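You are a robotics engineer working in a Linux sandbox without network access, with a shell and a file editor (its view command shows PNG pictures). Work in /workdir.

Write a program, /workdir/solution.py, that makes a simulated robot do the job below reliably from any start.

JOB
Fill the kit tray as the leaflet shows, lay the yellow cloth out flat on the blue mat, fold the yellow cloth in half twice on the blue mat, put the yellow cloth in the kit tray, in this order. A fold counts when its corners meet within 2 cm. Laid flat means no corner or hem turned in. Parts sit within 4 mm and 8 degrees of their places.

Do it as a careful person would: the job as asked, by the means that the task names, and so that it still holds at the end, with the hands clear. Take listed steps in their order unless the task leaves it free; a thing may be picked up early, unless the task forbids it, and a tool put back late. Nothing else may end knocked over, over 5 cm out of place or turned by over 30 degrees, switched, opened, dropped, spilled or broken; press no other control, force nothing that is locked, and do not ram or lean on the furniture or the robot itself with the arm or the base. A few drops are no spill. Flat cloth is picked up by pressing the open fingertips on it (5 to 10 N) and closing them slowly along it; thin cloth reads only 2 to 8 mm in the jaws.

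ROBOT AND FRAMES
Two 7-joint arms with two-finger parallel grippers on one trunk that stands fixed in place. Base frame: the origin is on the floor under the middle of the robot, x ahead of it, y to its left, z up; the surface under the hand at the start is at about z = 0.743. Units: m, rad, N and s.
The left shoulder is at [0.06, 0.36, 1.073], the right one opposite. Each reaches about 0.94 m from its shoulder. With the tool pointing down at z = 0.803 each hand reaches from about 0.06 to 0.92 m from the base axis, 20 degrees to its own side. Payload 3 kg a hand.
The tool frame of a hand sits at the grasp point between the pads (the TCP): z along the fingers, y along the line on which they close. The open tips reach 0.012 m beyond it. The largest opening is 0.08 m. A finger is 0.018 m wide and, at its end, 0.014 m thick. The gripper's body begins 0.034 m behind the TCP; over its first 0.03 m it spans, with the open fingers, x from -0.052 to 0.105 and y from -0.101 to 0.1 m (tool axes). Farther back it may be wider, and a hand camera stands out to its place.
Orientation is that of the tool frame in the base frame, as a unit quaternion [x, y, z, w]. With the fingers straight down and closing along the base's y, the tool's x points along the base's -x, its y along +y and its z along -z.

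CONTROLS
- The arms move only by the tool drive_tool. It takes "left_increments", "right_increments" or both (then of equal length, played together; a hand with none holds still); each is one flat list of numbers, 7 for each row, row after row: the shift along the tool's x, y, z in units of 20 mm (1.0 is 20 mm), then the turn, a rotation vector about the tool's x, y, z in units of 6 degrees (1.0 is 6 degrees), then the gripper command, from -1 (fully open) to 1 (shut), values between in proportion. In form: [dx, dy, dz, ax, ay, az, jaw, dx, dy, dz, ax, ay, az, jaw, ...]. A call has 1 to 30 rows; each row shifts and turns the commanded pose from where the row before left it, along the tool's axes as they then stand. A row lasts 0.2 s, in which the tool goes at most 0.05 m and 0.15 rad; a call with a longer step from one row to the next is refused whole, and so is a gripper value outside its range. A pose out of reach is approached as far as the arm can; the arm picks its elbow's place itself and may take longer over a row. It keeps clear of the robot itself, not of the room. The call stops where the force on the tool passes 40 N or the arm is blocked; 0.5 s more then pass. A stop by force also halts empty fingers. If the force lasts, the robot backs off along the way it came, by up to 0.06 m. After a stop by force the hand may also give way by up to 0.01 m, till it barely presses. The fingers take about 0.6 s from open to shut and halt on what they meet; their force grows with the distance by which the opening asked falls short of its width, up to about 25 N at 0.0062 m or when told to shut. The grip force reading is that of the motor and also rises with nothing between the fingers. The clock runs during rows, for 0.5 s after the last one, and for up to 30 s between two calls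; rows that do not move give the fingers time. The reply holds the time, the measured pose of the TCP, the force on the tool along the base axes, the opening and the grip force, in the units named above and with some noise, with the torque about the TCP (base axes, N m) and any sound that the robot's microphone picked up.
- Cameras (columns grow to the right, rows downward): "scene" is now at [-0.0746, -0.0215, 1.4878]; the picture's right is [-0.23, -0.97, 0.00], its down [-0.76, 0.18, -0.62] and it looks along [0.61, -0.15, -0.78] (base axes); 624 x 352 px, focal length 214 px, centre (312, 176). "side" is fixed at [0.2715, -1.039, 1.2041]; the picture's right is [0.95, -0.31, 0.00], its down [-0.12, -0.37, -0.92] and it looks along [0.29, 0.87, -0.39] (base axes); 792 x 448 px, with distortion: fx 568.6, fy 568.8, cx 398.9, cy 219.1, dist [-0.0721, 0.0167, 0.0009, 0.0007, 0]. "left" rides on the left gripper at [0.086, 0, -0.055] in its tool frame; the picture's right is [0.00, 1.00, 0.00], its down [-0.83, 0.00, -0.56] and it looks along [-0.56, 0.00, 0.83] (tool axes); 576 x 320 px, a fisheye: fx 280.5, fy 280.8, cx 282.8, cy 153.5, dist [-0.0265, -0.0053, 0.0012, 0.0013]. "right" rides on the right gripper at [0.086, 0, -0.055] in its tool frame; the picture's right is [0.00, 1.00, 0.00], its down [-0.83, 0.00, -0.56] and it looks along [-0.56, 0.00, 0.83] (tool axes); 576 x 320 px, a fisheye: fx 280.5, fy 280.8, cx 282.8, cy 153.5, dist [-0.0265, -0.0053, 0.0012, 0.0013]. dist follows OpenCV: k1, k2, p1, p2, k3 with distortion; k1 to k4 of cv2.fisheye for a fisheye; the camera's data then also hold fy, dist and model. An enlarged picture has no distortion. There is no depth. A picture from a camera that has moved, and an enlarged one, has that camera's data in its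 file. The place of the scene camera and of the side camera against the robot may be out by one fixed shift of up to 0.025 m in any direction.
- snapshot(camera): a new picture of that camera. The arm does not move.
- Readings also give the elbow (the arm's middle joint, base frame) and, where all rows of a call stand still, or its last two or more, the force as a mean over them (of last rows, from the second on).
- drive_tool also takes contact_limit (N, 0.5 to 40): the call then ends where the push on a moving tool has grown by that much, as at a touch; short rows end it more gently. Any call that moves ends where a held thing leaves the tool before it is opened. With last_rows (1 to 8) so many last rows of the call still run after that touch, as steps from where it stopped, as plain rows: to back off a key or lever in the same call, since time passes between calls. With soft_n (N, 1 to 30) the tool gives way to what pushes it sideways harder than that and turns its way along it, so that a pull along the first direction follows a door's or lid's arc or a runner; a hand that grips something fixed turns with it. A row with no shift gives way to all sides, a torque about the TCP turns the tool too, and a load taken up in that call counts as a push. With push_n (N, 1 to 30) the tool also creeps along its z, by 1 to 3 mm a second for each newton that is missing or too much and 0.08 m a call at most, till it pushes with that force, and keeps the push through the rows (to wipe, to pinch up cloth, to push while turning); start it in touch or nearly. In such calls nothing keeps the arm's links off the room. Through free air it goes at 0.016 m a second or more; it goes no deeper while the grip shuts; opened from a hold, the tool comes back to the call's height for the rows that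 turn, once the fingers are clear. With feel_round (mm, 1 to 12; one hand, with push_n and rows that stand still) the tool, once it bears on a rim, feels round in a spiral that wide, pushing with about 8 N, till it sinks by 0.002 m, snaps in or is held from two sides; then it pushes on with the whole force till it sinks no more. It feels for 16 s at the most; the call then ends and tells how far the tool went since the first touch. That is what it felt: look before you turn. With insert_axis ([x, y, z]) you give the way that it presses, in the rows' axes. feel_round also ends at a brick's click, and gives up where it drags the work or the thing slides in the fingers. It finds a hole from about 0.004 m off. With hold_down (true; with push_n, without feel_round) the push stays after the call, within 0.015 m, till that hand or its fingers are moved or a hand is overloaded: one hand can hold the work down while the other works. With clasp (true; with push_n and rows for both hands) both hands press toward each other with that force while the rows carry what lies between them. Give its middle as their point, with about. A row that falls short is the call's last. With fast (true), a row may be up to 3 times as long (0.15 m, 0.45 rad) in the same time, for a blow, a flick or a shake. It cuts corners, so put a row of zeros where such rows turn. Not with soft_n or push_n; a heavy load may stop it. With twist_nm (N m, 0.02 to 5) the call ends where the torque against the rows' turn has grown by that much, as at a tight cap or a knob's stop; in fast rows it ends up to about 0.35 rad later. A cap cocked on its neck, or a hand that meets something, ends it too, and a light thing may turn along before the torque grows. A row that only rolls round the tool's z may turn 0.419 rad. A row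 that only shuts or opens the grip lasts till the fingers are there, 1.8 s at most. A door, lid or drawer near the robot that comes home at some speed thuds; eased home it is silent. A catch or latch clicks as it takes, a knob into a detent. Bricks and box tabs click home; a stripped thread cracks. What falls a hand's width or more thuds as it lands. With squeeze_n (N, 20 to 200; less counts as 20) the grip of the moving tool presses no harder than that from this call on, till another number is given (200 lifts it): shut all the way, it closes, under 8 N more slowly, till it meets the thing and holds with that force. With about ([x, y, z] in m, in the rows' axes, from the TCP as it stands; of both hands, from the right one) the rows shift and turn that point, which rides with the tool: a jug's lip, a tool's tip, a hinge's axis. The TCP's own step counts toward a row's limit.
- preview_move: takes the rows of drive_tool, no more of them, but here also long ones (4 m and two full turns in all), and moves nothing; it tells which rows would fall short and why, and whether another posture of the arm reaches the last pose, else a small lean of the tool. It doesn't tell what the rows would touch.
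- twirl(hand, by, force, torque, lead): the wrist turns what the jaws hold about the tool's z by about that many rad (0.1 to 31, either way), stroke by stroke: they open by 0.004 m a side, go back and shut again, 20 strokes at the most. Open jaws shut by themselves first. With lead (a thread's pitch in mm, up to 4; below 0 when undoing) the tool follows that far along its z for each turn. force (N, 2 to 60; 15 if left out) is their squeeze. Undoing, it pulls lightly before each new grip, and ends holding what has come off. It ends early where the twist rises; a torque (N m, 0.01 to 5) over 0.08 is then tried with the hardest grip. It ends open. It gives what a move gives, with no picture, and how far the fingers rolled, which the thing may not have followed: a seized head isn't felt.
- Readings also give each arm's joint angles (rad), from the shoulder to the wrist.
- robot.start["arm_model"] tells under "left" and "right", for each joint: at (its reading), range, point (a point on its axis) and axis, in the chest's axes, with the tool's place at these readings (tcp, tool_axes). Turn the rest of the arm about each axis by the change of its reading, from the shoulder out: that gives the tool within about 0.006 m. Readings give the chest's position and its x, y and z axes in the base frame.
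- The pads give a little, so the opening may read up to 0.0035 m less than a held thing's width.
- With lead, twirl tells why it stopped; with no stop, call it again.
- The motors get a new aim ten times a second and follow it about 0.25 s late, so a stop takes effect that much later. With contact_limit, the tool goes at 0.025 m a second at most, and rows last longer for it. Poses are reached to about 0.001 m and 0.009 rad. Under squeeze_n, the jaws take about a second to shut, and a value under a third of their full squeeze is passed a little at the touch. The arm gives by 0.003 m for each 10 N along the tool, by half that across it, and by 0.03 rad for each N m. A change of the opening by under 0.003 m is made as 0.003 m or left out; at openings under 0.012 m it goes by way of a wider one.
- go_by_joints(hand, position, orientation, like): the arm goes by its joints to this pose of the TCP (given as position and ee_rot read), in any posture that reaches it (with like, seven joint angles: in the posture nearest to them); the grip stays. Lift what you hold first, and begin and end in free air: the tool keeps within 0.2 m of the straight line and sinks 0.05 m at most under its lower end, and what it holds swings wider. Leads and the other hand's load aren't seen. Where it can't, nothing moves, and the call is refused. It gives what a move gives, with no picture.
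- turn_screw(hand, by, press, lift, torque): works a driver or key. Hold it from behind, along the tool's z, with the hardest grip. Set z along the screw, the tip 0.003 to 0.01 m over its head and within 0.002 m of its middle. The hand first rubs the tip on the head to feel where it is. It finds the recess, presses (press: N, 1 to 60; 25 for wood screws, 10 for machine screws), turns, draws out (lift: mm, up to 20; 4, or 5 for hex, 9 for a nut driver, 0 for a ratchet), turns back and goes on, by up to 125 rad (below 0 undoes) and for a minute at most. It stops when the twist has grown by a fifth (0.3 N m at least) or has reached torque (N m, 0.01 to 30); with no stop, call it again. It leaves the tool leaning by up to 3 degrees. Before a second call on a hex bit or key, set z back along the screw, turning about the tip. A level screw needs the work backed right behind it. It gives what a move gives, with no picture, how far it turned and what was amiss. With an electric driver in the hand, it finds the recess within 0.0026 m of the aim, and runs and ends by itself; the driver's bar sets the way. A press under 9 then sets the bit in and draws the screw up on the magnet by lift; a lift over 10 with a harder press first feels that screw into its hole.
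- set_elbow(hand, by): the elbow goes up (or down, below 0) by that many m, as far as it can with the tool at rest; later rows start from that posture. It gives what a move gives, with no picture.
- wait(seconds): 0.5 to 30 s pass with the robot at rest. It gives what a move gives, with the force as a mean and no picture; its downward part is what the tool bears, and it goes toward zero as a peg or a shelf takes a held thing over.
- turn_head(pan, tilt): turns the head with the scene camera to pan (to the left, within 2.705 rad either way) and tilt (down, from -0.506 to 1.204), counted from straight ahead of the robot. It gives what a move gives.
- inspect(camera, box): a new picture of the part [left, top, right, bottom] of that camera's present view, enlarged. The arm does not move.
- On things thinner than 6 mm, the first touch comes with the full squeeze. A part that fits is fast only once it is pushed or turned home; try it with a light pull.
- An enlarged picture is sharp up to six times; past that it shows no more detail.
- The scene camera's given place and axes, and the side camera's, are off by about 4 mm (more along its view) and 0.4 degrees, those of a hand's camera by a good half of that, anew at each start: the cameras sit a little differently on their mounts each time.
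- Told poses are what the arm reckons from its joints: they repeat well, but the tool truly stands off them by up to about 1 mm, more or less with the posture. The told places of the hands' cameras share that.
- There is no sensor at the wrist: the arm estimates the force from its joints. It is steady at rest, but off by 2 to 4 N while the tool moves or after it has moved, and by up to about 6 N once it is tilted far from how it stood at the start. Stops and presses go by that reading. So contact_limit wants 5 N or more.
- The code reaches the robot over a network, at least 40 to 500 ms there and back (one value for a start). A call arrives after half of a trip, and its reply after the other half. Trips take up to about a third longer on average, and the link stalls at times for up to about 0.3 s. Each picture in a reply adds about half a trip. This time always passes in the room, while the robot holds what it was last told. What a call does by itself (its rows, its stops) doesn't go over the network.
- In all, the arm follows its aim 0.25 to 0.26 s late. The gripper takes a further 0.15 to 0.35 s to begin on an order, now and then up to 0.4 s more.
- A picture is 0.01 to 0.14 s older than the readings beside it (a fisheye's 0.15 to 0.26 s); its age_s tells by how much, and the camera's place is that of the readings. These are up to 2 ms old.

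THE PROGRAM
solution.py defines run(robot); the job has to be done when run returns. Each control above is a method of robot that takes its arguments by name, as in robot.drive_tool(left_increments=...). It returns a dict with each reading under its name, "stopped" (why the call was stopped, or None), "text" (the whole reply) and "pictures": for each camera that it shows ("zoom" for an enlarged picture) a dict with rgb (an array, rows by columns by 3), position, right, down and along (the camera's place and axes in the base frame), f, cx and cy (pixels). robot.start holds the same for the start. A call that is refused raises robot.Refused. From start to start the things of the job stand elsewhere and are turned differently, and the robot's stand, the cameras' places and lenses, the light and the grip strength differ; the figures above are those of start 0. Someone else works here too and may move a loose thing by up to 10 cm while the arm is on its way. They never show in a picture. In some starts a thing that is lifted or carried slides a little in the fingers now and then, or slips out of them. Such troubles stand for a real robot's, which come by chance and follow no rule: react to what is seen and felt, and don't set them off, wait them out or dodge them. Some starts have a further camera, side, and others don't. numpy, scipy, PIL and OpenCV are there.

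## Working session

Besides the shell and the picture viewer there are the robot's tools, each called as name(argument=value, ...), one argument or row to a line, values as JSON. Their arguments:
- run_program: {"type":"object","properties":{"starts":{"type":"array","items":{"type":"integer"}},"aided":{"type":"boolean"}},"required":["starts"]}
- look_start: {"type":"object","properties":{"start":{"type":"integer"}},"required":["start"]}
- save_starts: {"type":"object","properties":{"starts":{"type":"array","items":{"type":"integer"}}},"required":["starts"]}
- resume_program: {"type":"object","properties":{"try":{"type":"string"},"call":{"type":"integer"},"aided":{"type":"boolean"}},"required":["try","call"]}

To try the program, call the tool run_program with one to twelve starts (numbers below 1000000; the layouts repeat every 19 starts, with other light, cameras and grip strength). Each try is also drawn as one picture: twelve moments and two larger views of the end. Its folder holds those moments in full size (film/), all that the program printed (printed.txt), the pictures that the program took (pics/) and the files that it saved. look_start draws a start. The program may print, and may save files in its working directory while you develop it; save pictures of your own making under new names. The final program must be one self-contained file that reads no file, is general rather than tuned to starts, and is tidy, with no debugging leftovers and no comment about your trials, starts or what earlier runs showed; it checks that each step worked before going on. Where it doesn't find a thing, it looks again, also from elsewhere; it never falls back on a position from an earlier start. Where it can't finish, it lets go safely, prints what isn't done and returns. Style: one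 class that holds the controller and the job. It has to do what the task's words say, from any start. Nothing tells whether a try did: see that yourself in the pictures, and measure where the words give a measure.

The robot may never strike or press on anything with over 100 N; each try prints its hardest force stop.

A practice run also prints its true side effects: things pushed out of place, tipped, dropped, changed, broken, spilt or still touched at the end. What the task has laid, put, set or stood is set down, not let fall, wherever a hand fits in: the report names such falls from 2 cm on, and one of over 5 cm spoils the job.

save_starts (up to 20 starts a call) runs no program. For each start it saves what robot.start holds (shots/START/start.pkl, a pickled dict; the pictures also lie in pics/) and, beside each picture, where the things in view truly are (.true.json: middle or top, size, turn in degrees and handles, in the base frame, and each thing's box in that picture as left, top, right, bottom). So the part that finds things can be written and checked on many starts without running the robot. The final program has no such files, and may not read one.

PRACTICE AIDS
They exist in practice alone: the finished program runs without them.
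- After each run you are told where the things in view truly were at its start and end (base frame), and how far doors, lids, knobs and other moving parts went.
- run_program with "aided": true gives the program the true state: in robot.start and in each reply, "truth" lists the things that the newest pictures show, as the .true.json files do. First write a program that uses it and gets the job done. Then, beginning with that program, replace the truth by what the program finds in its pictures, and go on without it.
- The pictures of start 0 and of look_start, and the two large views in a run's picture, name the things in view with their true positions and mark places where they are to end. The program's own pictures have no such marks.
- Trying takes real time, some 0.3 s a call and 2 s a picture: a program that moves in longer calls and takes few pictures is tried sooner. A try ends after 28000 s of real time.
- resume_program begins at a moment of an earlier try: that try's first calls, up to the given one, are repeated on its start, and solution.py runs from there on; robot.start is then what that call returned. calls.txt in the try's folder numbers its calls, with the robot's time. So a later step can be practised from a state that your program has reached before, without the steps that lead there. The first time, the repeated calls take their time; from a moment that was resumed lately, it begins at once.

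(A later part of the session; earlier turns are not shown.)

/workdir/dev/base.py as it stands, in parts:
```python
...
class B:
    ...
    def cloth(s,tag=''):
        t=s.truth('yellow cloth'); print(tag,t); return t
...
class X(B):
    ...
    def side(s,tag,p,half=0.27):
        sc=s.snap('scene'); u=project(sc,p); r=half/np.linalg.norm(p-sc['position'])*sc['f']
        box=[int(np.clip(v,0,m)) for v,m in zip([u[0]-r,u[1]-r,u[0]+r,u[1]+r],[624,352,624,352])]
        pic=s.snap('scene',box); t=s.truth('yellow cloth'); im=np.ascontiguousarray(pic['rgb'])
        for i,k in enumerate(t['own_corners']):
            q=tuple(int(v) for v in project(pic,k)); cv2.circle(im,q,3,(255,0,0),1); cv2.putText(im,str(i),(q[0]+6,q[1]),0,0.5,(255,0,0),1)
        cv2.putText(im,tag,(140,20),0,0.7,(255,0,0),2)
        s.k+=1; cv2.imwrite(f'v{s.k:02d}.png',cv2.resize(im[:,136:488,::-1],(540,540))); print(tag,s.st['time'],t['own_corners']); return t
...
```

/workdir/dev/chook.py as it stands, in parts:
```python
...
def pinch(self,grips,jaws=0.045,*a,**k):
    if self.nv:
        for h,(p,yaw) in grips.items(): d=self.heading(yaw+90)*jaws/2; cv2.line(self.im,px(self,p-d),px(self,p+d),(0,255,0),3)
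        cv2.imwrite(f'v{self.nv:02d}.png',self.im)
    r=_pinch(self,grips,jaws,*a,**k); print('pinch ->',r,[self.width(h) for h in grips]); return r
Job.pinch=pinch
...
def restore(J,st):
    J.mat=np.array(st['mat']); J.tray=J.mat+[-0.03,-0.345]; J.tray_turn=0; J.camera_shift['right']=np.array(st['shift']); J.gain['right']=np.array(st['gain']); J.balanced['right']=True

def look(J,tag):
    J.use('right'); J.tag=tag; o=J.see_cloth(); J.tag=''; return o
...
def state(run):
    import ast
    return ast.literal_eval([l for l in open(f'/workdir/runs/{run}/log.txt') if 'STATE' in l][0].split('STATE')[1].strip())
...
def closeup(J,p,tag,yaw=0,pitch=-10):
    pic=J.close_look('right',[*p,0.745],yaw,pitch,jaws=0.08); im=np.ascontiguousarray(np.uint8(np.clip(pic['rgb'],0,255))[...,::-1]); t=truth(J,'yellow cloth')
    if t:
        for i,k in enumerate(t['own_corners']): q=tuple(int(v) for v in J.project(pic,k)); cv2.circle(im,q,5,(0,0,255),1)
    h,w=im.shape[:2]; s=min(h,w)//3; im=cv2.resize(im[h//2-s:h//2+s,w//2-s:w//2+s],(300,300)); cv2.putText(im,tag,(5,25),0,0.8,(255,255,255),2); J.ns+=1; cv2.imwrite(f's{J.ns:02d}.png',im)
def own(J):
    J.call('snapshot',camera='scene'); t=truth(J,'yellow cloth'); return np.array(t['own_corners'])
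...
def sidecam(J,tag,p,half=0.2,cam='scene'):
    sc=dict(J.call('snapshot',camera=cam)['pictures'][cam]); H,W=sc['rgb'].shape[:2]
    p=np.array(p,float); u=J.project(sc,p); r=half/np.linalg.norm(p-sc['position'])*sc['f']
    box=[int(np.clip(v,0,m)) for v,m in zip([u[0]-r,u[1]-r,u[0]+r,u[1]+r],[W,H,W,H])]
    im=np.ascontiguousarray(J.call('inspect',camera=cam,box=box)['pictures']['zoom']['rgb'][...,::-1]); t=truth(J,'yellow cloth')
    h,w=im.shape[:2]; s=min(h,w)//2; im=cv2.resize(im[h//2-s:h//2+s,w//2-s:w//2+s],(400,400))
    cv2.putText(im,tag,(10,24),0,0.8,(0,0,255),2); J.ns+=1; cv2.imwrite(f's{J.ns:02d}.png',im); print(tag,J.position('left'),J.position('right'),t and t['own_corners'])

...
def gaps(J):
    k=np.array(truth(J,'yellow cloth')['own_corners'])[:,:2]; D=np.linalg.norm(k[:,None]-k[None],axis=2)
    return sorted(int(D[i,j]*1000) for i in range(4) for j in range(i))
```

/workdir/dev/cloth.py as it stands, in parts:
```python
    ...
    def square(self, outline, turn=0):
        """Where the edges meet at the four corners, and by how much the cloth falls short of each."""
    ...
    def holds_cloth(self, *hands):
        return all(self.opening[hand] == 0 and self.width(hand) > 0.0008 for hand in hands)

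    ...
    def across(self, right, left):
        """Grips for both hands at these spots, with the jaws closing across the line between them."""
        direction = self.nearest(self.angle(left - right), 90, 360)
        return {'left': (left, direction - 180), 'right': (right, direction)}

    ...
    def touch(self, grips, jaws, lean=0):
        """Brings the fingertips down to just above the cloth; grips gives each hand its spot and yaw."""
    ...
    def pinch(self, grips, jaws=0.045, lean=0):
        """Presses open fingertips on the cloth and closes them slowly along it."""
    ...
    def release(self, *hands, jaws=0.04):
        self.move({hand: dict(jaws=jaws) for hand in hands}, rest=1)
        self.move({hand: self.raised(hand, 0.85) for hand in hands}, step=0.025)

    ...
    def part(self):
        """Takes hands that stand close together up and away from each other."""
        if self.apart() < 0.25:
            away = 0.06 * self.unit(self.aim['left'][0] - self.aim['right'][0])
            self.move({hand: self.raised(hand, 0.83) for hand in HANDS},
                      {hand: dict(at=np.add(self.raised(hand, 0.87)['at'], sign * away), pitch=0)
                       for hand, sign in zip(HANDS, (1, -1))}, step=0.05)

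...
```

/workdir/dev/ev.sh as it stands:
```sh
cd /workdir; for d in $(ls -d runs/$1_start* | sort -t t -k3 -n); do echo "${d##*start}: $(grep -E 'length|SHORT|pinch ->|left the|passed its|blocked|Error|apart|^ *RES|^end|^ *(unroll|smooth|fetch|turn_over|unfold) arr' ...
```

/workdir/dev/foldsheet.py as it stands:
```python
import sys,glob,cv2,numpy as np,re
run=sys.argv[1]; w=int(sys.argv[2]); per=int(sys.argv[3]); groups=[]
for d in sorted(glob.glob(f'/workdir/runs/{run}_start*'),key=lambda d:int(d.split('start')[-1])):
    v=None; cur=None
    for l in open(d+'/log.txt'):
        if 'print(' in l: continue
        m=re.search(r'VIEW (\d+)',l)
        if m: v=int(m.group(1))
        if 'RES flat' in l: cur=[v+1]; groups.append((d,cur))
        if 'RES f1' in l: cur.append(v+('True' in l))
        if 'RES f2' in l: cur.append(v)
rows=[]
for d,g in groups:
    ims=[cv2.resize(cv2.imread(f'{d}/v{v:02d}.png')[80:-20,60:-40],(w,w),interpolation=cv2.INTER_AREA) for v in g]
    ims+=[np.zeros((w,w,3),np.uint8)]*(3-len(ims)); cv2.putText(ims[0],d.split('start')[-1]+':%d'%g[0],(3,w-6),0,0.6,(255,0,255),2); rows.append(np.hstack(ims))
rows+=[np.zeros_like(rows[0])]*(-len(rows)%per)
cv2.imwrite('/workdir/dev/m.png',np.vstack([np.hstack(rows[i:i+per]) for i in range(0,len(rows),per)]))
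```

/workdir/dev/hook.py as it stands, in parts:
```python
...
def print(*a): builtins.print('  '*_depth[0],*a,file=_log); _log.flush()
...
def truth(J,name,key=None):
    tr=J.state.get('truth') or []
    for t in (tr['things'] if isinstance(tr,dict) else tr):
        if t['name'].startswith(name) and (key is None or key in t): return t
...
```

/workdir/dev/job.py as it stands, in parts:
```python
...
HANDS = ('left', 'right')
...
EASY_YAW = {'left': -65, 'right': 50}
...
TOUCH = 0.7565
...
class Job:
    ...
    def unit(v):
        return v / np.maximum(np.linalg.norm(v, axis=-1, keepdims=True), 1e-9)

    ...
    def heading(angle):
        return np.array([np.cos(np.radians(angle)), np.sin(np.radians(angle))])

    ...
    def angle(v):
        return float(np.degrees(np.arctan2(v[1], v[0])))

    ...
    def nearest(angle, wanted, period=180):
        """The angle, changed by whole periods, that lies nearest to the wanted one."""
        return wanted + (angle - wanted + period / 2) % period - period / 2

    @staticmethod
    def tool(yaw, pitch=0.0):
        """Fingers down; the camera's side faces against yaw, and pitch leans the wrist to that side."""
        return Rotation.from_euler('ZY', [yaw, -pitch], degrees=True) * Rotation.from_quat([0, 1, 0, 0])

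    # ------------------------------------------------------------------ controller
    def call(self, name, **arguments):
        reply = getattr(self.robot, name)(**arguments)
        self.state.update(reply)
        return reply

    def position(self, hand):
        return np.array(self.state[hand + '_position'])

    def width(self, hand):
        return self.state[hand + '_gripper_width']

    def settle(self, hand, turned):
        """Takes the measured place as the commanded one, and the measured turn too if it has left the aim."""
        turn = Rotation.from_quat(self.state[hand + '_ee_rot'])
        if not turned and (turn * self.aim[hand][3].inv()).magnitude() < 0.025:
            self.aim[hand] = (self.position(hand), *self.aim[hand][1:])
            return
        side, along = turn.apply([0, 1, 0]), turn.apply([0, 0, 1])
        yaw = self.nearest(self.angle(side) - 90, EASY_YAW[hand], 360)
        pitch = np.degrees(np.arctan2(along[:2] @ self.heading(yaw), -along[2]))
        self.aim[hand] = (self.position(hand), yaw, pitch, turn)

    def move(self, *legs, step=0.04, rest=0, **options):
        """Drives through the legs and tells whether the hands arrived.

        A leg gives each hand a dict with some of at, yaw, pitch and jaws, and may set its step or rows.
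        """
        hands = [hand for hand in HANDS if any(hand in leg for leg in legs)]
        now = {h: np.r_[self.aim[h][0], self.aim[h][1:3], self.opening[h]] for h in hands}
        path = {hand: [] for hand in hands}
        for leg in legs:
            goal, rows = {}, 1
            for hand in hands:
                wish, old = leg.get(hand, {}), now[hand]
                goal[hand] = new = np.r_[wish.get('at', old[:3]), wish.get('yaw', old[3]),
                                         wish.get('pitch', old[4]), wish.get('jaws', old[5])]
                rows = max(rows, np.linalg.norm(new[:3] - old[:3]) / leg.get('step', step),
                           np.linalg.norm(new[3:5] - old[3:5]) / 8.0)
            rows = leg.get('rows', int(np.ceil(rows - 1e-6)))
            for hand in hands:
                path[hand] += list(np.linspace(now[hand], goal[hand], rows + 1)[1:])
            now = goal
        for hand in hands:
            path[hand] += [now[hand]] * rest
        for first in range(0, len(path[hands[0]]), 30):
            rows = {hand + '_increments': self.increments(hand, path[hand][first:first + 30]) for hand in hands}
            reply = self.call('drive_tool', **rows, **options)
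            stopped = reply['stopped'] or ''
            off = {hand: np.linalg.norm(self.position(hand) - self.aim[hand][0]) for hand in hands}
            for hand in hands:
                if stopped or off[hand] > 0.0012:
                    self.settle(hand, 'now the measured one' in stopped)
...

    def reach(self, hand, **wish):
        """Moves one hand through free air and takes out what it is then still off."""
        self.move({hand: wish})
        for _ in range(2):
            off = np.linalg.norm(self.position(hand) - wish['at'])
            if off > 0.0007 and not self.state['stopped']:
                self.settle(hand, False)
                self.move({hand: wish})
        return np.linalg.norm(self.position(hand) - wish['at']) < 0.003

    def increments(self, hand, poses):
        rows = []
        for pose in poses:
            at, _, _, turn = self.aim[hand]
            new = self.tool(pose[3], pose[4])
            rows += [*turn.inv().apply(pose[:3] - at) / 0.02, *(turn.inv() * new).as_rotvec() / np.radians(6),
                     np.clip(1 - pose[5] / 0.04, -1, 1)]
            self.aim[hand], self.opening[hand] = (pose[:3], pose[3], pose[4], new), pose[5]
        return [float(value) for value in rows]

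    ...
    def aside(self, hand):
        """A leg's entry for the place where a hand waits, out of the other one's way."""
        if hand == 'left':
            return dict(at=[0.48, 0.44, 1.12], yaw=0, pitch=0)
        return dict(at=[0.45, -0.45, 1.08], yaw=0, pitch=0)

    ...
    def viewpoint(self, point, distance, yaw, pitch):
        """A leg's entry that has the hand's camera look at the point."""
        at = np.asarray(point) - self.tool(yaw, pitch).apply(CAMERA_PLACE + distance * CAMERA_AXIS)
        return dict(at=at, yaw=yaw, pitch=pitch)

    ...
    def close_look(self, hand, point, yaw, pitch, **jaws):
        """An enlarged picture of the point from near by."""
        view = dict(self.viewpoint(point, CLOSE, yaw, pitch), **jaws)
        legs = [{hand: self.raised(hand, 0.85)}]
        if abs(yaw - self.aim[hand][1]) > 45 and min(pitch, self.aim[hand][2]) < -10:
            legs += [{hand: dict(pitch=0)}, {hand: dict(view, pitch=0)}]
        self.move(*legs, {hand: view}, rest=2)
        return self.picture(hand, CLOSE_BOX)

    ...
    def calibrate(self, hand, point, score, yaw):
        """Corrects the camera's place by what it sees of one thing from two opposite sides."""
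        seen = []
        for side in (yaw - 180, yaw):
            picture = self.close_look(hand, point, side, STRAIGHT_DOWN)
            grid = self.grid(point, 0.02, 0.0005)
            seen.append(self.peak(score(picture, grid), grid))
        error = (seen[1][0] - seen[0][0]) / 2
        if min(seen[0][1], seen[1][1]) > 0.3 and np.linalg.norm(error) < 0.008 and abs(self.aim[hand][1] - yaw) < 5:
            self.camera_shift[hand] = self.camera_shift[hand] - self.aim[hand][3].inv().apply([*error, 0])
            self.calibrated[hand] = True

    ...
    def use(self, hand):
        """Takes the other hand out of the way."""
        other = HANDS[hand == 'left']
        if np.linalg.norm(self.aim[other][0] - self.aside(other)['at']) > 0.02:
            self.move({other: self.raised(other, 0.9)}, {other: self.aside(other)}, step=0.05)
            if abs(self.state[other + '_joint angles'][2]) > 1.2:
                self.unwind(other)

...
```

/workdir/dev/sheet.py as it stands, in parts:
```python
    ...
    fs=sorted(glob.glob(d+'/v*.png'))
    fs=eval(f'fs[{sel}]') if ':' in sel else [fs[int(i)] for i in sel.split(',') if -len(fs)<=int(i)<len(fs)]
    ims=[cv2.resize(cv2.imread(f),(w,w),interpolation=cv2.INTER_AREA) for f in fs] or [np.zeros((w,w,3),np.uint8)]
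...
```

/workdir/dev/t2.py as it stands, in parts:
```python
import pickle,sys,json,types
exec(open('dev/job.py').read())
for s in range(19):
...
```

```bash
cd /workdir; python3 dev/foldsheet.py 038 230 2; sh dev/ev.sh 038 | cut -c1-700
```

```text
0:  par 22 unfold p L0.244 p L0.232 p L0.245 pF[0.0] unfold pF[0.0008] unfold LOST pF[0.0] unfold pF[0.0] unfold pF[0.0] unfold pF[0.0] unfold pF[0.0] unfold pF[0.0] unfold pF[0.0] unfold FORCE pF[0.0] unfold pF[0.0] unfold pF[0.0] unfold pF[0.0004] unfold pF[0.0] unfold FORCE pF[0.0] unfold pF[0.0004] unfold pF[0.0003] unfold pF[0.0] unfold pF[0.0005] unfold FORCE pF[0.0] unfold FORCE pF[0.0] unfold pF[0.0] unfold FORCE pF[0.0] unfold p L0.236 pF[0.0] unfold p L0.210 p L0.215 p L0.319 p A261-311F p A201-224T     if J.state['time']>850 and not J.flat: raise LookupError('time') LookupError: time 
1: LOST LOST LOST  par 22 unfold p L0.283 p L0.290 p L0.274 p L0.274 p A240-270T p A24-24F unfold p L0.270 p L0.237 p L0.242 p L0.296 p A242-292F unfold p L0.246 p L0.249 FORCE p L0.264 p L0.267 p L0.217 unfold p L0.256 p L0.268 p L0.244 p L0.253 p L0.217 unfold p L0.217 p L0.261 p L0.232 p L0.234 p L0.278 p A239-288F     if J.state['time']>850 and not J.flat: raise LookupError('time') LookupError: time 
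2: SHORT SHORT  par 22 unfold p L0.328 p LOST unfold p L0.331 p A264-299T turn_over FORCE p A241-254F unfold p L0.331 p A274-324F p A181-217T turn_over p A233-253F  flat 0.95 [289, 281, 284, 288, 409, 399] t 398 c 133 p  f1 True [15, 31] c 146 p  f2 True 49 c 160 p fetch p unfold p L0.299 p L0.269 p L0.273 p L0.337 p A276-319T p A204-238F turn_over p A193-209F turn_over p A236-249F turn_over p A232-240T     if J.state['time']>850 and not J.flat: raise LookupError('time') LookupError: time 
3:  par 22 unfold p L0.340 p A268-276T p LOST A203-239T unfold p L0.325 p L0.315 p A236-269T p A195-220T turn_over p A199-205T turn_over p A238-251F  flat 0.96 [284, 282, 290, 287, 412, 397] t 394 c 128 p  f1 True [7, 20] c 141 p  f2 False 47 c 155 unfold p L0.130 p L0.293 p L0.342 p A269-319F p A168-180T turn_over p A222-233T smooth-1 smooth1  flat 0.93 [281, 283, 280, 292, 421, 381] t 712 c 238 p  f1 False [33, 40] c 251 unfold p L0.339 p A264-314F p A170-206F unroll1     if J.state['time']>850 and not J.flat: raise LookupError('time') LookupError: time 
6:  par 32 unfold p L0.231 pF[0.0] unfold p L0.187 LOST pF[0.0] unfold p L0.203 p L0.293 p L0.221 p L0.229 p L0.217 unfold FORCE p L0.244 p L0.191 p L0.290 p A229-270T unfold p L0.301 p L0.231 p L0.250 p L0.253 p L0.217 unfold p L0.227 p L0.265 p L0.280 p L0.231 p L0.244     if J.state['time']>850 and not J.flat: raise LookupError('time') LookupError: time 
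7:  par 22 unfold p L0.267 p L0.352 p A292-341F p A218-237F unfold p L0.285 p L0.346 p A292-331T p A212-227T unfold p L0.327 p L0.276 p L0.275 p L0.318 p A248-297F unfold p L0.318 p L0.297 p L0.264 p L0.320 p A248-298F p A153-180T turn_over p A225-241T unroll0 unroll2 unroll3 unroll1 turn_over p A231-240T     if J.state['time']>850 and not J.flat: raise LookupError('time') LookupError: time 
9:  par 32 unfold p L0.291 p L0.322 LOST pF[0.0] p LOST A259-303T unfold pF[0.0005] unfold p L0.338 p A270-320F p A199-225T unroll2 unroll3 turn_over p A225-231F  flat 0.96 [291, 279, 285, 282, 404, 400] t 445 c 134 p  f1 True [5, 8] c 147 p  f2 True 28 c 161 p fetch p unfold pF[0.0] unfold p L0.285 p L0.234 pF[0.0] unfold p L0.186 p L0.313 p A255-297T unfold p L0.299 p L0.328 p A267-290T     if J.state['time']>850 and not J.flat: raise LookupError('time') LookupError: time 
11: LOST LOST  par 32 unfold p L0.234 pF[0.0] unfold p L0.245 pF[0.0] unfold pF[0.0] unfold pF[0.0] unfold pF[0.0] unfold pF[0.0003] unfold pF[0.0003] unfold pF[0.0] unfold pF[0.0] unfold pF[0.0] unfold LOST p L0.191 p L0.313 p A250-300F turn_over p A232-232F unfold p L0.361 p A295-330T p A198-221T unroll2 turn_over p A218-231F unroll3 smooth-1  flat 0.94 [289, 291, 274, 287, 409, 398] t 703 c 274 p  f1 True [9, 11] c 287 p  f2 True 50 c 301 p fetch p unfold p L0.234 p L0.323 p A281-331F p A154-176T     if J.state['time']>850 and not J.flat: raise LookupError('time') LookupError: time 
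13:  par 22 unfold p L0.205 p L0.289 p L0.283 LOST p L0.325 p A273-316T p A183-196T turn_over p A240-251F smooth-1 smooth1 turn_over p A243-252F  flat 0.96 [293, 286, 281, 277, 408, 396] t 404 c 128 p  f1 False [22, 32] c 141 unfold p L0.335 p A278-310T turn_over p A253-253F unfold p L0.235 FORCE p L0.254 p L0.242 pF[0.0] unfold p L0.350 p A288-338F p A197-203T turn_over p A241-253F unroll0  flat 0.97 [288, 276, 286, 286, 405, 399] t 840 c 276 p  f1 True [8, 12] c 289 p  f2 False 39 c 303     if J.state['time']>850 and not J.flat: raise LookupError('time') LookupError: time 
14: SHORT SHORT BLOCK BLOCK  par 32 unfold p L0.226 p L0.254 pF[0.0] unfold p L0.171 p L0.187 p L0.187 p L0.261 pF[0.0] unfold p L0.230 p L0.227 p L0.313 p A238-288F unfold p L0.340 p A277-320T SHORT pF[0.0466] SHORT pF[0.0466] SHORT pF[0.0466] SHORT SHORT SHORT unfold p L0.336 p A262-295T SHORT pF[0.0466] SHORT pF[0.0448] SHORT pF[0.0466] SHORT SHORT SHORT unfold p L0.321 p L0.301 p L0.362 p A301-35F p A186-214T turn_over p A218-223T smooth-1 FORCE     if J.state['time']>850 and not J.flat: raise LookupError('time') LookupError: time 
15:  par 22 unfold p L0.169 p L0.315 p A263-312F p A214-239F smooth-1  flat 0.97 [296, 277, 287, 291, 411, 402] t 221 c 75 p  f1 True [7, 17] c 88 p  f2 False 50 c 102 unfold p L0.139 p L0.190 p L0.206 pF[0.0] unfold p L0.205 p L0.258 p L0.308 p A259-308F p A158-187T turn_over p A236-250F smooth-1  flat 0.96 [283, 288, 275, 296, 417, 390] t 636 c 222 p  f1 True [9, 24] c 235 p  f2 True 34 c 249 p fetch p unfold p L0.243 p L0.241 p L0.204 p L0.315 p A256-306F     if J.state['time']>850 and not J.flat: raise LookupError('time') LookupError: time 
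16:  par 22 unfold p L0.294 p L0.356 p A301-339T p A180-198T turn_over p A243-253F turn_over p A234-250T smooth-1 smooth1 turn_over p A250-253F smooth-1 smooth1 turn_over p A241-249F unfold p L0.375 p A306-346T p A177-217F turn_over p A244-249T smooth-1  flat 0.94 [277, 290, 272, 270, 401, 383] t 614 c 195 p  f1 True [9, 23] c 209 p  f2 True 67 c 223 LOST p fetch p unfold p L0.297 p L0.260 p L0.347 p A280-309T p A184-195T     if J.state['time']>850 and not J.flat: raise LookupError('time') LookupError: time 
```

View /workdir/dev/m.png

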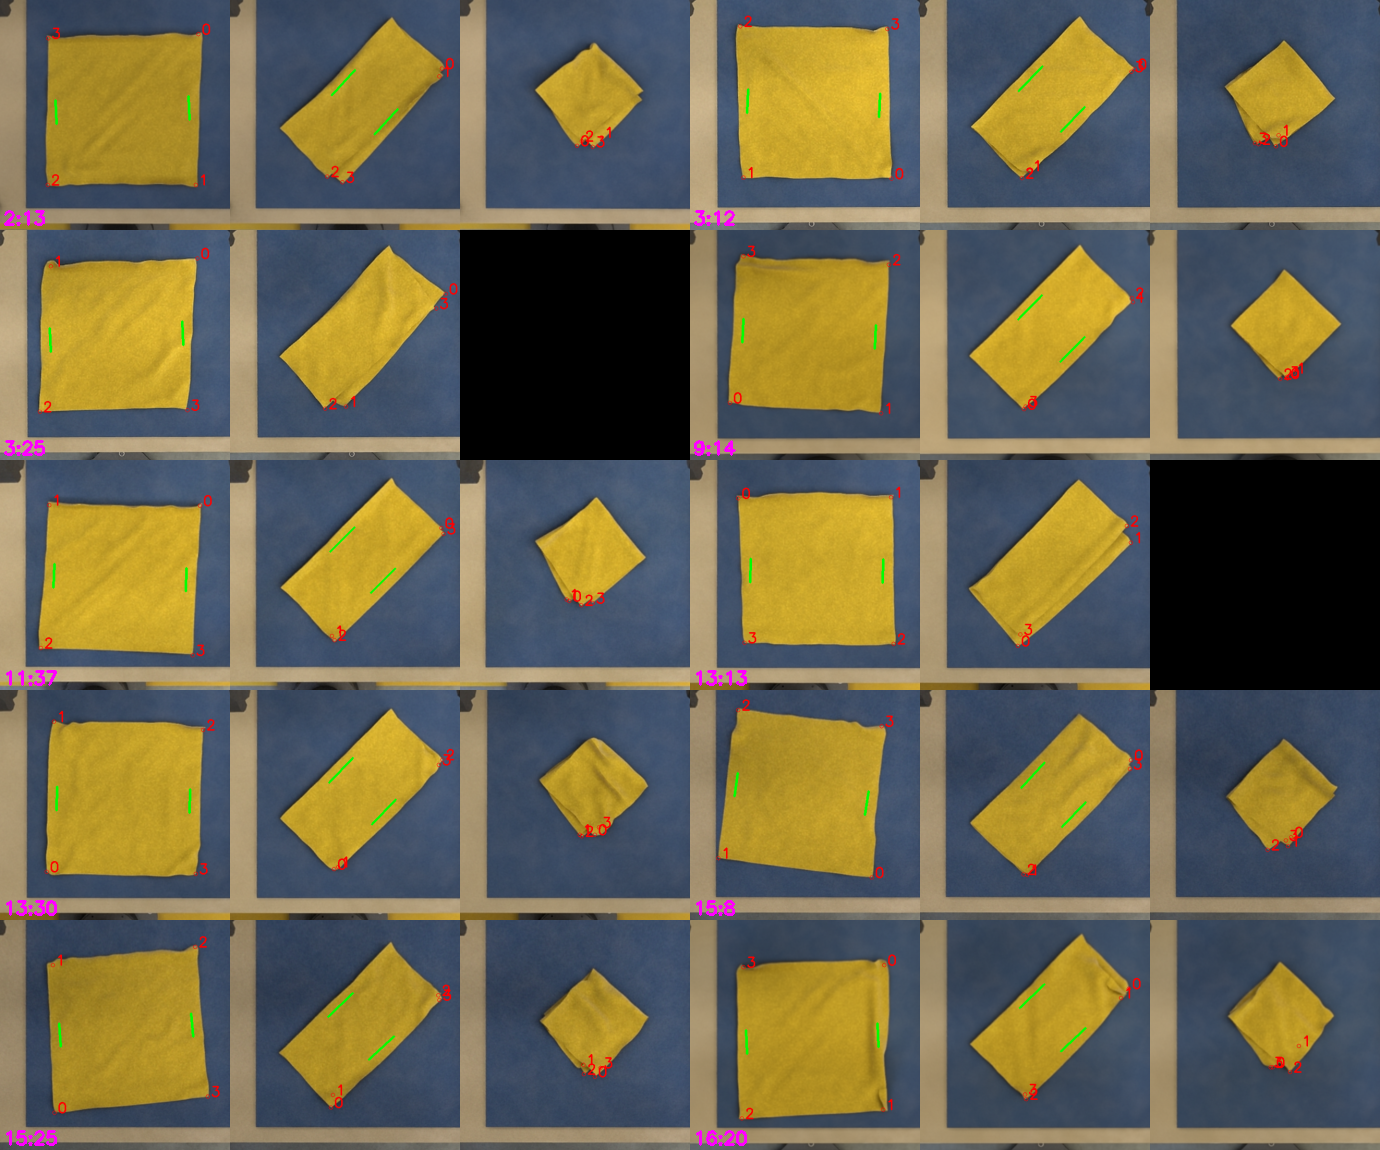

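```bash
cd /workdir; python3 - <<'E'
import pickle
for f in ('runs/038_start9/o14.pkl','runs/038_start9/o15.pkl','runs/038_start9/o17.pkl'):
    d=pickle.load(open(f,'rb')); print(d['truth'], d['pic']['rgb'].shape, d['pic']['f'])
E
cat dev/an1.py | head -30; cat runs/038_start9/calls.txt | sed -n 130,165p | cut -c1-200
```

```text
{'name': 'yellow cloth', 'centre': [0.554, 0.053, 0.745], 'corners': [[0.4, -0.083, 0.744], [0.685, -0.098, 0.759], [0.701, 0.181, 0.751], [0.42, 0.207, 0.746]], 'top_z': 0.759, 'own_corners': [[0.42, 0.207, 0.746], [0.4, -0.083, 0.744], [0.685, -0.098, 0.759], [0.701, 0.181, 0.751]], 'lies_open': 0.96} (576, 576, 3) 343.9
{'name': 'yellow cloth', 'centre': [0.56, 0.028, 0.746], 'corners': [[0.408, 0.084, 0.751], [0.613, -0.125, 0.744], [0.715, -0.024, 0.756], [0.508, 0.185, 0.753]], 'top_z': 0.757, 'own_corners': [[0.408, 0.084, 0.751], [0.613, -0.125, 0.744], [0.621, -0.123, 0.744], [0.413, 0.081, 0.744]], 'lies_open': 0.51} (576, 576, 3) 343.9
{'name': 'yellow cloth', 'centre': [0.565, 0.022, 0.746], 'corners': [[0.466, 0.034, 0.745], [0.567, -0.082, 0.758], [0.67, 0.024, 0.756], [0.564, 0.124, 0.76]], 'top_z': 0.76, 'own_corners': [[0.467, 0.02, 0.753], [0.477, 0.008, 0.744], [0.466, 0.034, 0.745], [0.47, 0.021, 0.746]], 'lies_open': 0.26} (576, 576, 3) 343.9
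import sys,glob,re,pickle,numpy as np
run=sys.argv[1]
H=lambda a:np.array([np.cos(np.radians(a)),np.sin(np.radians(a))])
def K(d,v): p=pickle.load(open(f'{d}/o{v:02d}.pkl','rb')); return np.array(p['truth']['own_corners']),p['mat'],p['outline']
for d in sorted(glob.glob(f'/workdir/runs/{run}_start*'),key=lambda d:int(d.split('start')[-1])):
    v=None; pin=None; st=None
    for l in open(d+'/log.txt'):
        if 'print(' in l: continue
        m=re.search(r'VIEW (\d+)',l)
        if m: v=int(m.group(1))
        if 'RES flat' in l: v0=v+1; st='flat'
        m=re.search(r"push_n': 9}  l\[([^\]]*)\].* r\[([^\]]*)\] F",l)
        if m and st=='flat': L,R=(np.array(eval(g))[:2] for g in m.groups()); st=None
        if 'RES f1' in l:
            k0,mat,_=K(d,v0); k1,_,o=K(d,v); end=np.array([min(mat[0],.645),mat[1]])+0.055*H(45)
            order=[int(np.argmax(k0[:,:2]@H(a))) for a in (-135,-45,135,45)]
            a=(L-R)/np.linalg.norm(L-R); n=np.array([a[1],-a[0]])
            pre=[abs((k0[i,:2]-R)@n) for i in order]; post=[(end-k1[i,:2])@H(45) for i in order]; side=[(k1[i,:2]-end)@H(135) for i in order]
            f=lambda x:' '.join('%4d'%(1000*q) for q in x)
            print(d.split('start')[-1].rjust(2),v0,'| pre topR botR topL botL',f(pre),'| post',f(post),'| side',f(side),'| z',f(k1[order,2]-.744),'| spine %d'%(1000*((o-end)@H(45)).max()))
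print()
for d in sorted(glob.glob(f'/workdir/runs/{run}_start*'),key=lambda d:int(d.split('start')[-1])):
    on=False
    for l in open(d+'/log.txt'):
        if 'turn_over arr' in l: on=True
        if 'RES par' in l: par=l.split()[-1]
        if on and 'apart' in l: ap=float(l.split()[2])-0.012*('True' in l)
        m=re.search(r'VIEW (\d+)',l)
        if m and on:
            on=False; k,mat,o=K(d,int(m.group(1))); ar=float(l.split('area')[1].split()[0])
130 435.8 s drive_tool
131 437.5 s drive_tool
132 441.2 s drive_tool
133 445.1 s drive_tool
134 445.6 s inspect
135 447.7 s drive_tool
136 448.1 s inspect
137 453.6 s drive_tool
138 462.9 s drive_tool
139 464.6 s drive_tool
140 466.7 s drive_tool
141 469.6 s drive_tool
142 472.3 s drive_tool
143 474.2 s drive_tool
144 476.0 s drive_tool
145 478.8 s drive_tool
146 484.1 s drive_tool
147 484.6 s inspect
148 486.7 s drive_tool
149 487.2 s inspect
150 494.1 s drive_tool
151 502.1 s drive_tool
152 503.5 s drive_tool
153 505.7 s drive_tool
154 507.4 s drive_tool
155 510.8 s drive_tool
156 512.9 s drive_tool
157 514.6 s drive_tool
158 516.4 s drive_tool
159 520.9 s drive_tool
160 524.1 s drive_tool
161 524.5 s inspect
162 528.0 s drive_tool
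163 528.5 s snapshot
164 531.9 s drive_tool
165 532.4 s inspect
```

```bash
cd /workdir; cat > dev/fx.py <<'E'
ARC=((0.02,0.08),(0.2,0.28),(0.5,0.40),(0.8,0.27),(0.96,0.09),(1,0.03))
def carry(J,grips,ends,low=0.004,step=0.02):
    legs=[]
    for u,h in ARC:
        legs.append({hand:dict(at=[*(1-u)*grips[hand][0]+u*ends[hand],TOUCH+max(0.03*(u<0.5),h*np.linalg.norm(ends[hand]-grips[hand][0]))]) for hand in grips})
    legs.append(dict({hand:dict(at=[*ends[hand],TOUCH+low]) for hand in grips},step=0.005))
    return J.move(*legs,step=step,rest=1)
def rel(J,k,P,n,tag):
    a=np.array([-n[1],n[0]])
    print('RES',tag,' | '.join('%d %d z%d'%(1000*(q[:2]-p)@n,1000*(q[:2]-p)@a,1000*(q[2]-.744)) for q,p in zip(k,P)))
def order(J,k,turn=0): return [int(np.argmax(k[:,:2]@J.heading(turn+a))) for a in (-135,-45,45,135)]
def fold1(J,o,inset,along,short,jaws=0.045,skew=0):
    P=J.square(o)[0]; k0=np.array(truth(J,'yellow cloth')['own_corners']); od=order(J,k0)
    a=J.unit(P[3]-P[0]); n=np.array([a[1],-a[0]]); b=J.unit(P[2]-P[1]); m=np.array([b[1],-b[0]])
    rel(J,k0[od],P,n,'seen')
    g=J.across(P[0]+inset*n+along*a,P[3]+inset*n-along*a)
    g={h:(p,y+skew*(1 if h=='right' else -1)) for h,(p,y) in g.items()}
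    ends={'right':P[1]-short*m+along*b,'left':P[2]-short*m-along*b}
    if not J.pinch(g,jaws): return
    k=own(J); rel(J,k[od],[g['right'][0],P[1],P[2],g['left'][0]],n,'pinched')
    carry(J,g,ends)
    k=own(J); rel(J,k[od],[ends['right'],P[1],P[2],ends['left']],n,'down')
    J.release(*HANDS,jaws=0.035); J.part()
    k=own(J); rel(J,k[od],[ends['right'],P[1],P[2],ends['left']],n,'free'); rel(J,k[[od[0],od[3]]],k[[od[1],od[2]],:2],n,'GAP')
    return P
E
cat > dev/d3.py <<'E'
def dev(J):
    restore(J,ST); o=look(J,'0')
    P=fold1(J,o,0.008,0.018,0.015); o=look(J,'f'); closeup(J,P[1],'R'); closeup(J,P[2],'L')
E
cat > dev/mkr.sh <<'E'
cd /workdir/dev; cat job.py cloth.py hook.py chook.py fx.py $1.py > /workdir/solution.py; echo "ST=$(grep -h STATE /workdir/runs/$2/log.txt | sed 's/.*STATE//')" >> /workdir/solution.py; python3 -m py_compile /workdir/solution.py
E
cat > dev/row.py <<'E'
import sys,glob,cv2,numpy as np
w=int(sys.argv[1]); rows=[]
for run in sys.argv[2:]:
    run,_,sel=run.partition('/')
    for d in sorted(glob.glob(f'/workdir/runs/{run}_start*')):
        fs=sorted(glob.glob(d+'/v*.png'))+sorted(glob.glob(d+'/s[0-9]*.png'))
        if sel: fs=eval(f'fs[{sel}]')
        ims=[cv2.resize(cv2.imread(f),(w,w),interpolation=cv2.INTER_AREA) for f in fs]
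        cv2.putText(ims[0],d.split('/')[-1].replace('_start','/'),(3,w-6),0,0.6,(255,0,255),2); rows.append(np.hstack(ims))
        print(d.split('/')[-1]); print(''.join(l.strip()[:200]+'\n' for l in open(d+'/log.txt') if any(s in l for s in('RES','Error','SHORT','pinch ->','left the','passed its','line '))),end='')
W=max(r.shape[1] for r in rows); cv2.imwrite('/workdir/dev/m.png',np.vstack([np.pad(r,((0,2),(0,W-r.shape[1]),(0,0))) for r in rows]))
E
sh dev/mkr.sh d3 032_start9
```

```text
(no output)
```

resume_program(
  try="032_start9",
  call=97,
  aided=true,
)

```text
start 9: the program ran to its end; ended at 379 s after 19 calls; force stops 0; side effects: none; picture: runs/039_start9/film.png
truly, at the start (base frame, m): green service fuse middle [0.479, 0.261, 0.765], turned -166.0 degrees; red service fuse middle [0.541, 0.485, 0.765], turned -65.0 degrees; blue service fuse middle [0.476, 0.374, 0.765], turned -56.0 degrees; yellow service fuse middle [0.426, 0.331, 0.765], turned 90.0 degrees; purple tape roll middle [0.379, 0.45, 0.749], turned 112.0 degrees; yellow cloth middle [0.679, 0.313, 0.76], its own corners [[0.693, 0.427, 0.741], [0.664, 0.343, 0.741], [0.627, 0.194, 0.744], [0.613, 0.242, 0.741]], 22% lying open; blue mat top [0.56, 0.03, 0.743], turned -90.0 degrees; kit tray top [0.49, -0.315, 0.744], turned -90.0 degrees; kit tray middle [0.53, -0.315, 0.76], turned -90.0 degrees
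truly, at the end (base frame, m): green service fuse middle [0.562, 0.675, 0.765], turned 117.0 degrees; red service fuse middle [0.506, 0.673, 0.765], turned -168.0 degrees; blue service fuse middle [0.444, 0.674, 0.765], turned -147.0 degrees; yellow service fuse middle [0.384, 0.675, 0.765], turned 6.0 degrees; purple tape roll middle [0.392, 0.401, 0.749], turned 100.0 degrees; yellow cloth middle [0.636, 0.039, 0.748], its own corners [[0.714, -0.109, 0.75], [0.662, -0.106, 0.747], [0.695, 0.157, 0.744], [0.713, 0.168, 0.758]], 50% lying open; blue mat top [0.56, 0.03, 0.743], turned -90.0 degrees; kit tray top [0.49, -0.315, 0.744], turned -90.0 degrees; service kit leaflet middle [0.908, -0.243, 0.873], turned -87.0 degrees; kit tray middle [0.53, -0.315, 0.76], turned -90.0 degrees
```

```bash
cd /workdir; python3 dev/row.py 300 039
```

```text
039_start9
RES seen -1 -4 z1 | -1 2 z12 | 1 -17 z0 | -3 -6 z0
pinch -> True [0.002, 0.002]
RES pinched -11 -24 z39 | -39 -2 z12 | -21 -25 z0 | 0 6 z26
RES down -11 -23 z17 | -37 -5 z0 | -17 -23 z-1 | 0 6 z5
RES free 26 -25 z6 | -41 -7 z3 | -17 -23 z0 | 14 6 z14
RES GAP 52 0 z6 | 17 12 z14
SHORT {right:{at:[0.7112, 0.1797, 0.8497],yaw:0,pitch:-10,jaws:0.08}} [0.4786, 0.4384, 1.1194] [0.7077, 0.069, 0.8502]
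```

View /workdir/dev/m.png

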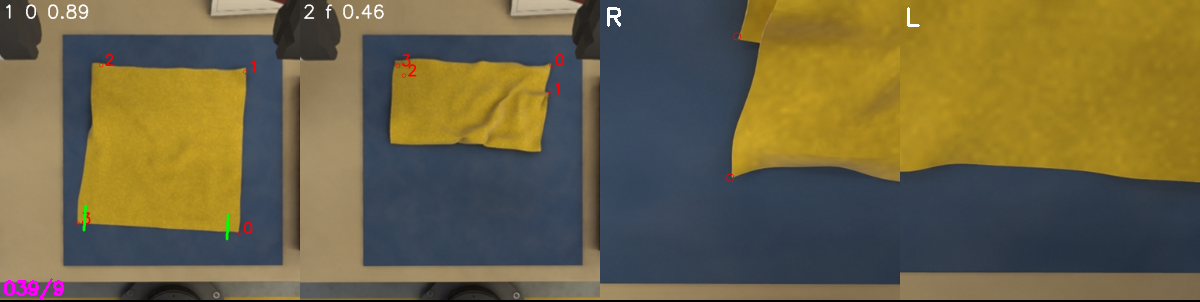

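```bash
cd /workdir; cat > dev/fx.py <<'E'
ARC=((0.09,0.09),(0.25,0.27),(0.5,0.40),(0.8,0.27),(0.96,0.09),(1,0.03))
def hem_pinch(J,grips,n,jaws,lean=0,force=8):
    """grips: where the inner finger's face stands; n: into the cloth"""
    if not J.touch({h:(p-n*jaws/2,y) for h,(p,y) in grips.items()},jaws,lean): return False
    J.move({**{h:{} for h in grips},'rows':5},{**{h:dict(at=[*p,J.aim[h][0][2]],jaws=0.0) for h,(p,y) in grips.items()},'rows':6},rest=3,push_n=force)
    print('pinch ->',[J.width(h) for h in grips]); return J.holds_cloth(*grips)
def carry(J,grips,ends,low=0.004,step=0.02):
    legs=[]
    for u,h in ARC:
        legs.append({hand:dict(at=[*(1-u)*grips[hand][0]+u*ends[hand],TOUCH+h*np.linalg.norm(ends[hand]-grips[hand][0])]) for hand in grips})
    legs.append(dict({hand:dict(at=[*ends[hand],TOUCH+low]) for hand in grips},step=0.005))
    return J.move(*legs,step=step,rest=1)
def rel(J,k,P,n,tag):
    a=np.array([-n[1],n[0]])
    print('RES',tag,' | '.join('%d %d z%d'%(1000*(q[:2]-p)@n,1000*(q[:2]-p)@a,1000*(q[2]-.744)) for q,p in zip(k,P)))
def order(J,k,turn=0): return [int(np.argmax(k[:,:2]@J.heading(turn+a))) for a in (-135,-45,45,135)]
def fold1(J,o,deep,along,short,jaws=0.04):
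    P=J.square(o)[0]; k0=np.array(truth(J,'yellow cloth')['own_corners']); od=order(J,k0)
    a=J.unit(P[3]-P[0]); n=np.array([a[1],-a[0]]); b=J.unit(P[2]-P[1]); m=np.array([b[1],-b[0]])
    rel(J,k0[od],P,n,'seen')
    g=J.across(P[0]+deep*n+along*a,P[3]+deep*n-along*a)
    mid=(P[1]+P[2])/2-short*m; w=np.linalg.norm(g['left'][0]-g['right'][0])/2
    ends={'right':mid-w*b,'left':mid+w*b}
    if not hem_pinch(J,g,n,jaws): return
    k=own(J); rel(J,k[od],[g['right'][0],P[1],P[2],g['left'][0]],n,'pinched')
    carry(J,g,ends)
    k=own(J); rel(J,k[od],[ends['right'],P[1],P[2],ends['left']],n,'down')
    J.release(*HANDS,jaws=0.035); J.part()
    k=own(J); rel(J,k[od],[ends['right'],P[1],P[2],ends['left']],n,'free'); rel(J,k[[od[0],od[3]]],k[[od[1],od[2]],:2],n,'GAP')
    print('RES c',J.ncall)
    return P
def fold2one(J,o,deep,fromopen,short,jaws=0.045):
    P=J.square(o)[0]   # near right, far right (open), far left (open), near left
    a=J.unit(P[3]-P[2]); n=J.unit(P[1]+P[0]-P[2]-P[3]); b=J.unit(P[0]-P[1])
    J.use('left'); g={'left':(P[2]+fromopen*a+deep*n,J.nearest(J.angle(n)+90,-20))}; ends={'left':P[1]+fromopen*b-short*n}
    if not hem_pinch(J,g,n,jaws): return
    carry(J,g,ends); sidecam(J,'down',[*ends['left'],0.76],0.15)
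    J.release('left',jaws=0.035); k=own(J); rel(J,k,[P[1]]*4,n,'F2'); print('RES gaps',gaps(J))
E
cat > dev/d3.py <<'E'
def dev(J):
    restore(J,ST); o=look(J,'0')
    P=fold1(J,o,0.026,0.018,0.02); o=look(J,'f'); fold2one(J,o,0.028,0.06,0.02); look(J,'f2')
E
sh dev/mkr.sh d3 032_start9
```

```text
(no output)
```

resume_program(
  try="032_start9",
  call=97,
  aided=true,
)

```text
start 9: the program ran to its end; ended at 385 s after 19 calls; force stops 0; side effects: none; picture: runs/040_start9/film.png
truly, at the start (base frame, m): green service fuse middle [0.479, 0.261, 0.765], turned -166.0 degrees; red service fuse middle [0.541, 0.485, 0.765], turned -65.0 degrees; blue service fuse middle [0.476, 0.374, 0.765], turned -56.0 degrees; yellow service fuse middle [0.426, 0.331, 0.765], turned 90.0 degrees; purple tape roll middle [0.379, 0.45, 0.749], turned 112.0 degrees; yellow cloth middle [0.679, 0.313, 0.76], its own corners [[0.693, 0.427, 0.741], [0.664, 0.343, 0.741], [0.627, 0.194, 0.744], [0.613, 0.242, 0.741]], 22% lying open; blue mat top [0.56, 0.03, 0.743], turned -90.0 degrees; kit tray top [0.49, -0.315, 0.744], turned -90.0 degrees; kit tray middle [0.53, -0.315, 0.76], turned -90.0 degrees
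truly, at the end (base frame, m): green service fuse middle [0.562, 0.675, 0.765], turned 117.0 degrees; red service fuse middle [0.506, 0.673, 0.765], turned -168.0 degrees; blue service fuse middle [0.444, 0.674, 0.765], turned -147.0 degrees; yellow service fuse middle [0.384, 0.675, 0.765], turned 6.0 degrees; purple tape roll middle [0.392, 0.401, 0.749], turned 100.0 degrees; yellow cloth middle [0.64, 0.042, 0.747], its own corners [[0.694, -0.108, 0.749], [0.706, -0.1, 0.748], [0.715, 0.156, 0.744], [0.692, 0.172, 0.766]], 48% lying open; blue mat top [0.56, 0.03, 0.743], turned -90.0 degrees; kit tray top [0.49, -0.315, 0.744], turned -90.0 degrees
```

```bash
cd /workdir; python3 dev/row.py 300 040
```

```text
040_start9
RES seen -1 -4 z1 | -2 2 z12 | 1 -17 z0 | -2 -6 z0
pinch -> [0.002, 0.0065]
RES pinched -2 -18 z14 | -5 3 z12 | -1 -19 z0 | -1 6 z0
RES down 0 -18 z14 | 1 0 z0 | 6 -22 z0 | 0 8 z1
RES free 11 -18 z5 | 1 0 z3 | 5 -21 z0 | 4 7 z18
RES GAP -10 -9 z5 | -20 17 z18
RES c 10
pinch -> [0.0]
~ 17 {} stopped in row 3 (left hand): the held thing left the tool; the commanded p l[0.6618, 0.1598, 0.8488] F[-1.4, 1.3, 0.6] w0.0
```

View /workdir/dev/m.png

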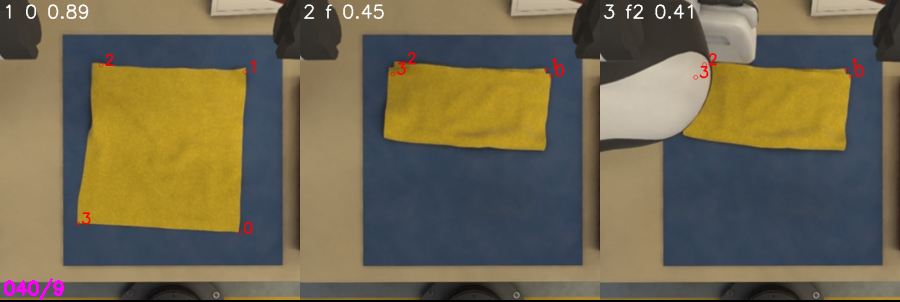

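```bash
cd /workdir; python3 - <<'E'
import re
s=open('dev/job.py').read()
s=s.replace('''    def tool(yaw, pitch=0.0):
        """Fingers down; the camera's side faces against yaw, and pitch leans the wrist to that side."""
        return Rotation.from_euler('ZY', [yaw, -pitch], degrees=True) * Rotation.from_quat([0, 1, 0, 0])
''','''    def tool(yaw, pitch=0.0, roll=0.0):
        """Fingers down; the camera faces against yaw, pitch leans the wrist that way, roll lifts the finger at yaw + 90."""
        return Rotation.from_euler('ZYX', [yaw, -pitch, roll], degrees=True) * Rotation.from_quat([0, 1, 0, 0])
''')
old=s[s.index('    def settle('):s.index('    def reach(')]
new='''    def settle(self, hand, turned):
        """Takes the measured place as the commanded one, and the measured turn too if it has left the aim."""
        turn = Rotation.from_quat(self.state[hand + '_ee_rot'])
        if not turned and (turn * self.aim[hand][2].inv()).magnitude() < 0.025:
            self.aim[hand] = (self.position(hand), *self.aim[hand][1:])
            return
        yaw, pitch, roll = (turn * self.tool(0).inv()).as_euler('ZYX', degrees=True)
        self.aim[hand] = (self.position(hand), (self.nearest(yaw, EASY_YAW[hand], 360), -pitch, roll), turn)

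    def move(self, *legs, step=0.04, rest=0, **options):
        """Drives through the legs and tells whether the hands arrived.

        A leg gives each hand a dict with some of at, yaw, pitch, roll and jaws, and may set its step or rows.
        """
        hands = [hand for hand in HANDS if any(hand in leg for leg in legs)]
        now = {h: np.r_[self.aim[h][0], self.aim[h][1], self.opening[h]] for h in hands}
        path = {hand: [] for hand in hands}
        for leg in legs:
            goal, rows = {}, 1
            for hand in hands:
                wish, old = leg.get(hand, {}), now[hand]
                goal[hand] = new = np.r_[wish.get('at', old[:3]), [
                    wish.get(name, value) for name, value in zip(('yaw', 'pitch', 'roll', 'jaws'), old[3:])]]
                rows = max(rows, np.linalg.norm(new[:3] - old[:3]) / leg.get('step', step),
                           np.linalg.norm(new[3:6] - old[3:6]) / 8.0)
            rows = leg.get('rows', int(np.ceil(rows - 1e-6)))
            for hand in hands:
                path[hand] += list(np.linspace(now[hand], goal[hand], rows + 1)[1:])
            now = goal
        for hand in hands:
            path[hand] += [now[hand]] * rest
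        for first in range(0, len(path[hands[0]]), 30):
            rows = {hand + '_increments': self.increments(hand, path[hand][first:first + 30]) for hand in hands}
            reply = self.call('drive_tool', **rows, **options)
            stopped = reply['stopped'] or ''
            off = {hand: np.linalg.norm(self.position(hand) - self.aim[hand][0]) for hand in hands}
            for hand in hands:
                if stopped or off[hand] > 0.0012:
                    self.settle(hand, 'now the measured one' in stopped)
            if stopped or max(off.values()) > 0.012 and 'push_n' not in options:
                return False
        return True

'''
s=s.replace(old,new)
s=s.replace('''            at, _, _, turn = self.aim[hand]
            new = self.tool(pose[3], pose[4])''','''            at, _, turn = self.aim[hand]
            new = self.tool(*pose[3:6])''')
s=s.replace("np.clip(1 - pose[5] / 0.04, -1, 1)]","np.clip(1 - pose[6] / 0.04, -1, 1)]")
s=s.replace("(pose[:3], pose[3], pose[4], new), pose[5]","(pose[:3], tuple(pose[3:6]), new), pose[6]")
s=s.replace("self.aim[hand][3]","self.aim[hand][2]").replace("yaw=0, pitch=0)\n        return dict(at=[0.45, -0.45, 1.08], yaw=0, pitch=0)","yaw=0, pitch=0, roll=0)\n        return dict(at=[0.45, -0.45, 1.08], yaw=0, pitch=0, roll=0)")
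s=s.replace("return dict(at=at, yaw=yaw, pitch=pitch)","return dict(at=at, yaw=yaw, pitch=pitch, roll=0)")
s=s.replace("abs(yaw - self.aim[hand][1]) > 45 and min(pitch, self.aim[hand][2]) < -10","abs(yaw - self.aim[hand][1][0]) > 45 and min(pitch, self.aim[hand][1][1]) < -10")
s=s.replace("abs(self.aim[hand][1] - yaw) < 5","abs(self.aim[hand][1][0] - yaw) < 5")
open('dev/job.py','w').write(s)
E
grep -n "aim\[" dev/job.py dev/cloth.py dev/hook.py dev/chook.py | grep -v "\]\[0\]" 
python3 - <<'E'
import numpy as np
from scipy.spatial.transform import Rotation
t=Rotation.from_euler('ZYX',[30,-10,5],degrees=True)*Rotation.from_quat([0,1,0,0]); print(t.apply([0,1,0]),t.apply([1,0,0]))
E
```

```text
dev/job.py:100:        if not turned and (turn * self.aim[hand][2].inv()).magnitude() < 0.025:
dev/job.py:101:            self.aim[hand] = (self.position(hand), *self.aim[hand][1:])
dev/job.py:104:        self.aim[hand] = (self.position(hand), (self.nearest(yaw, EASY_YAW[hand], 360), -pitch, roll), turn)
dev/job.py:153:            at, _, turn = self.aim[hand]
dev/job.py:157:            self.aim[hand], self.opening[hand] = (pose[:3], tuple(pose[3:6]), new), pose[6]
dev/job.py:178:        picture['position'] = picture['position'] + self.aim[hand][2].apply(self.camera_shift[hand])
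dev/job.py:380:            self.camera_shift[hand] = self.camera_shift[hand] - self.aim[hand][2].inv().apply([*error, 0])
dev/job.py:437:                      orientation=list(self.aim[hand][2].as_quat()), like=EASY_JOINTS)
[-0.51120416  0.8551627   0.08583165] [-0.85286853 -0.49240388 -0.17364818]
```

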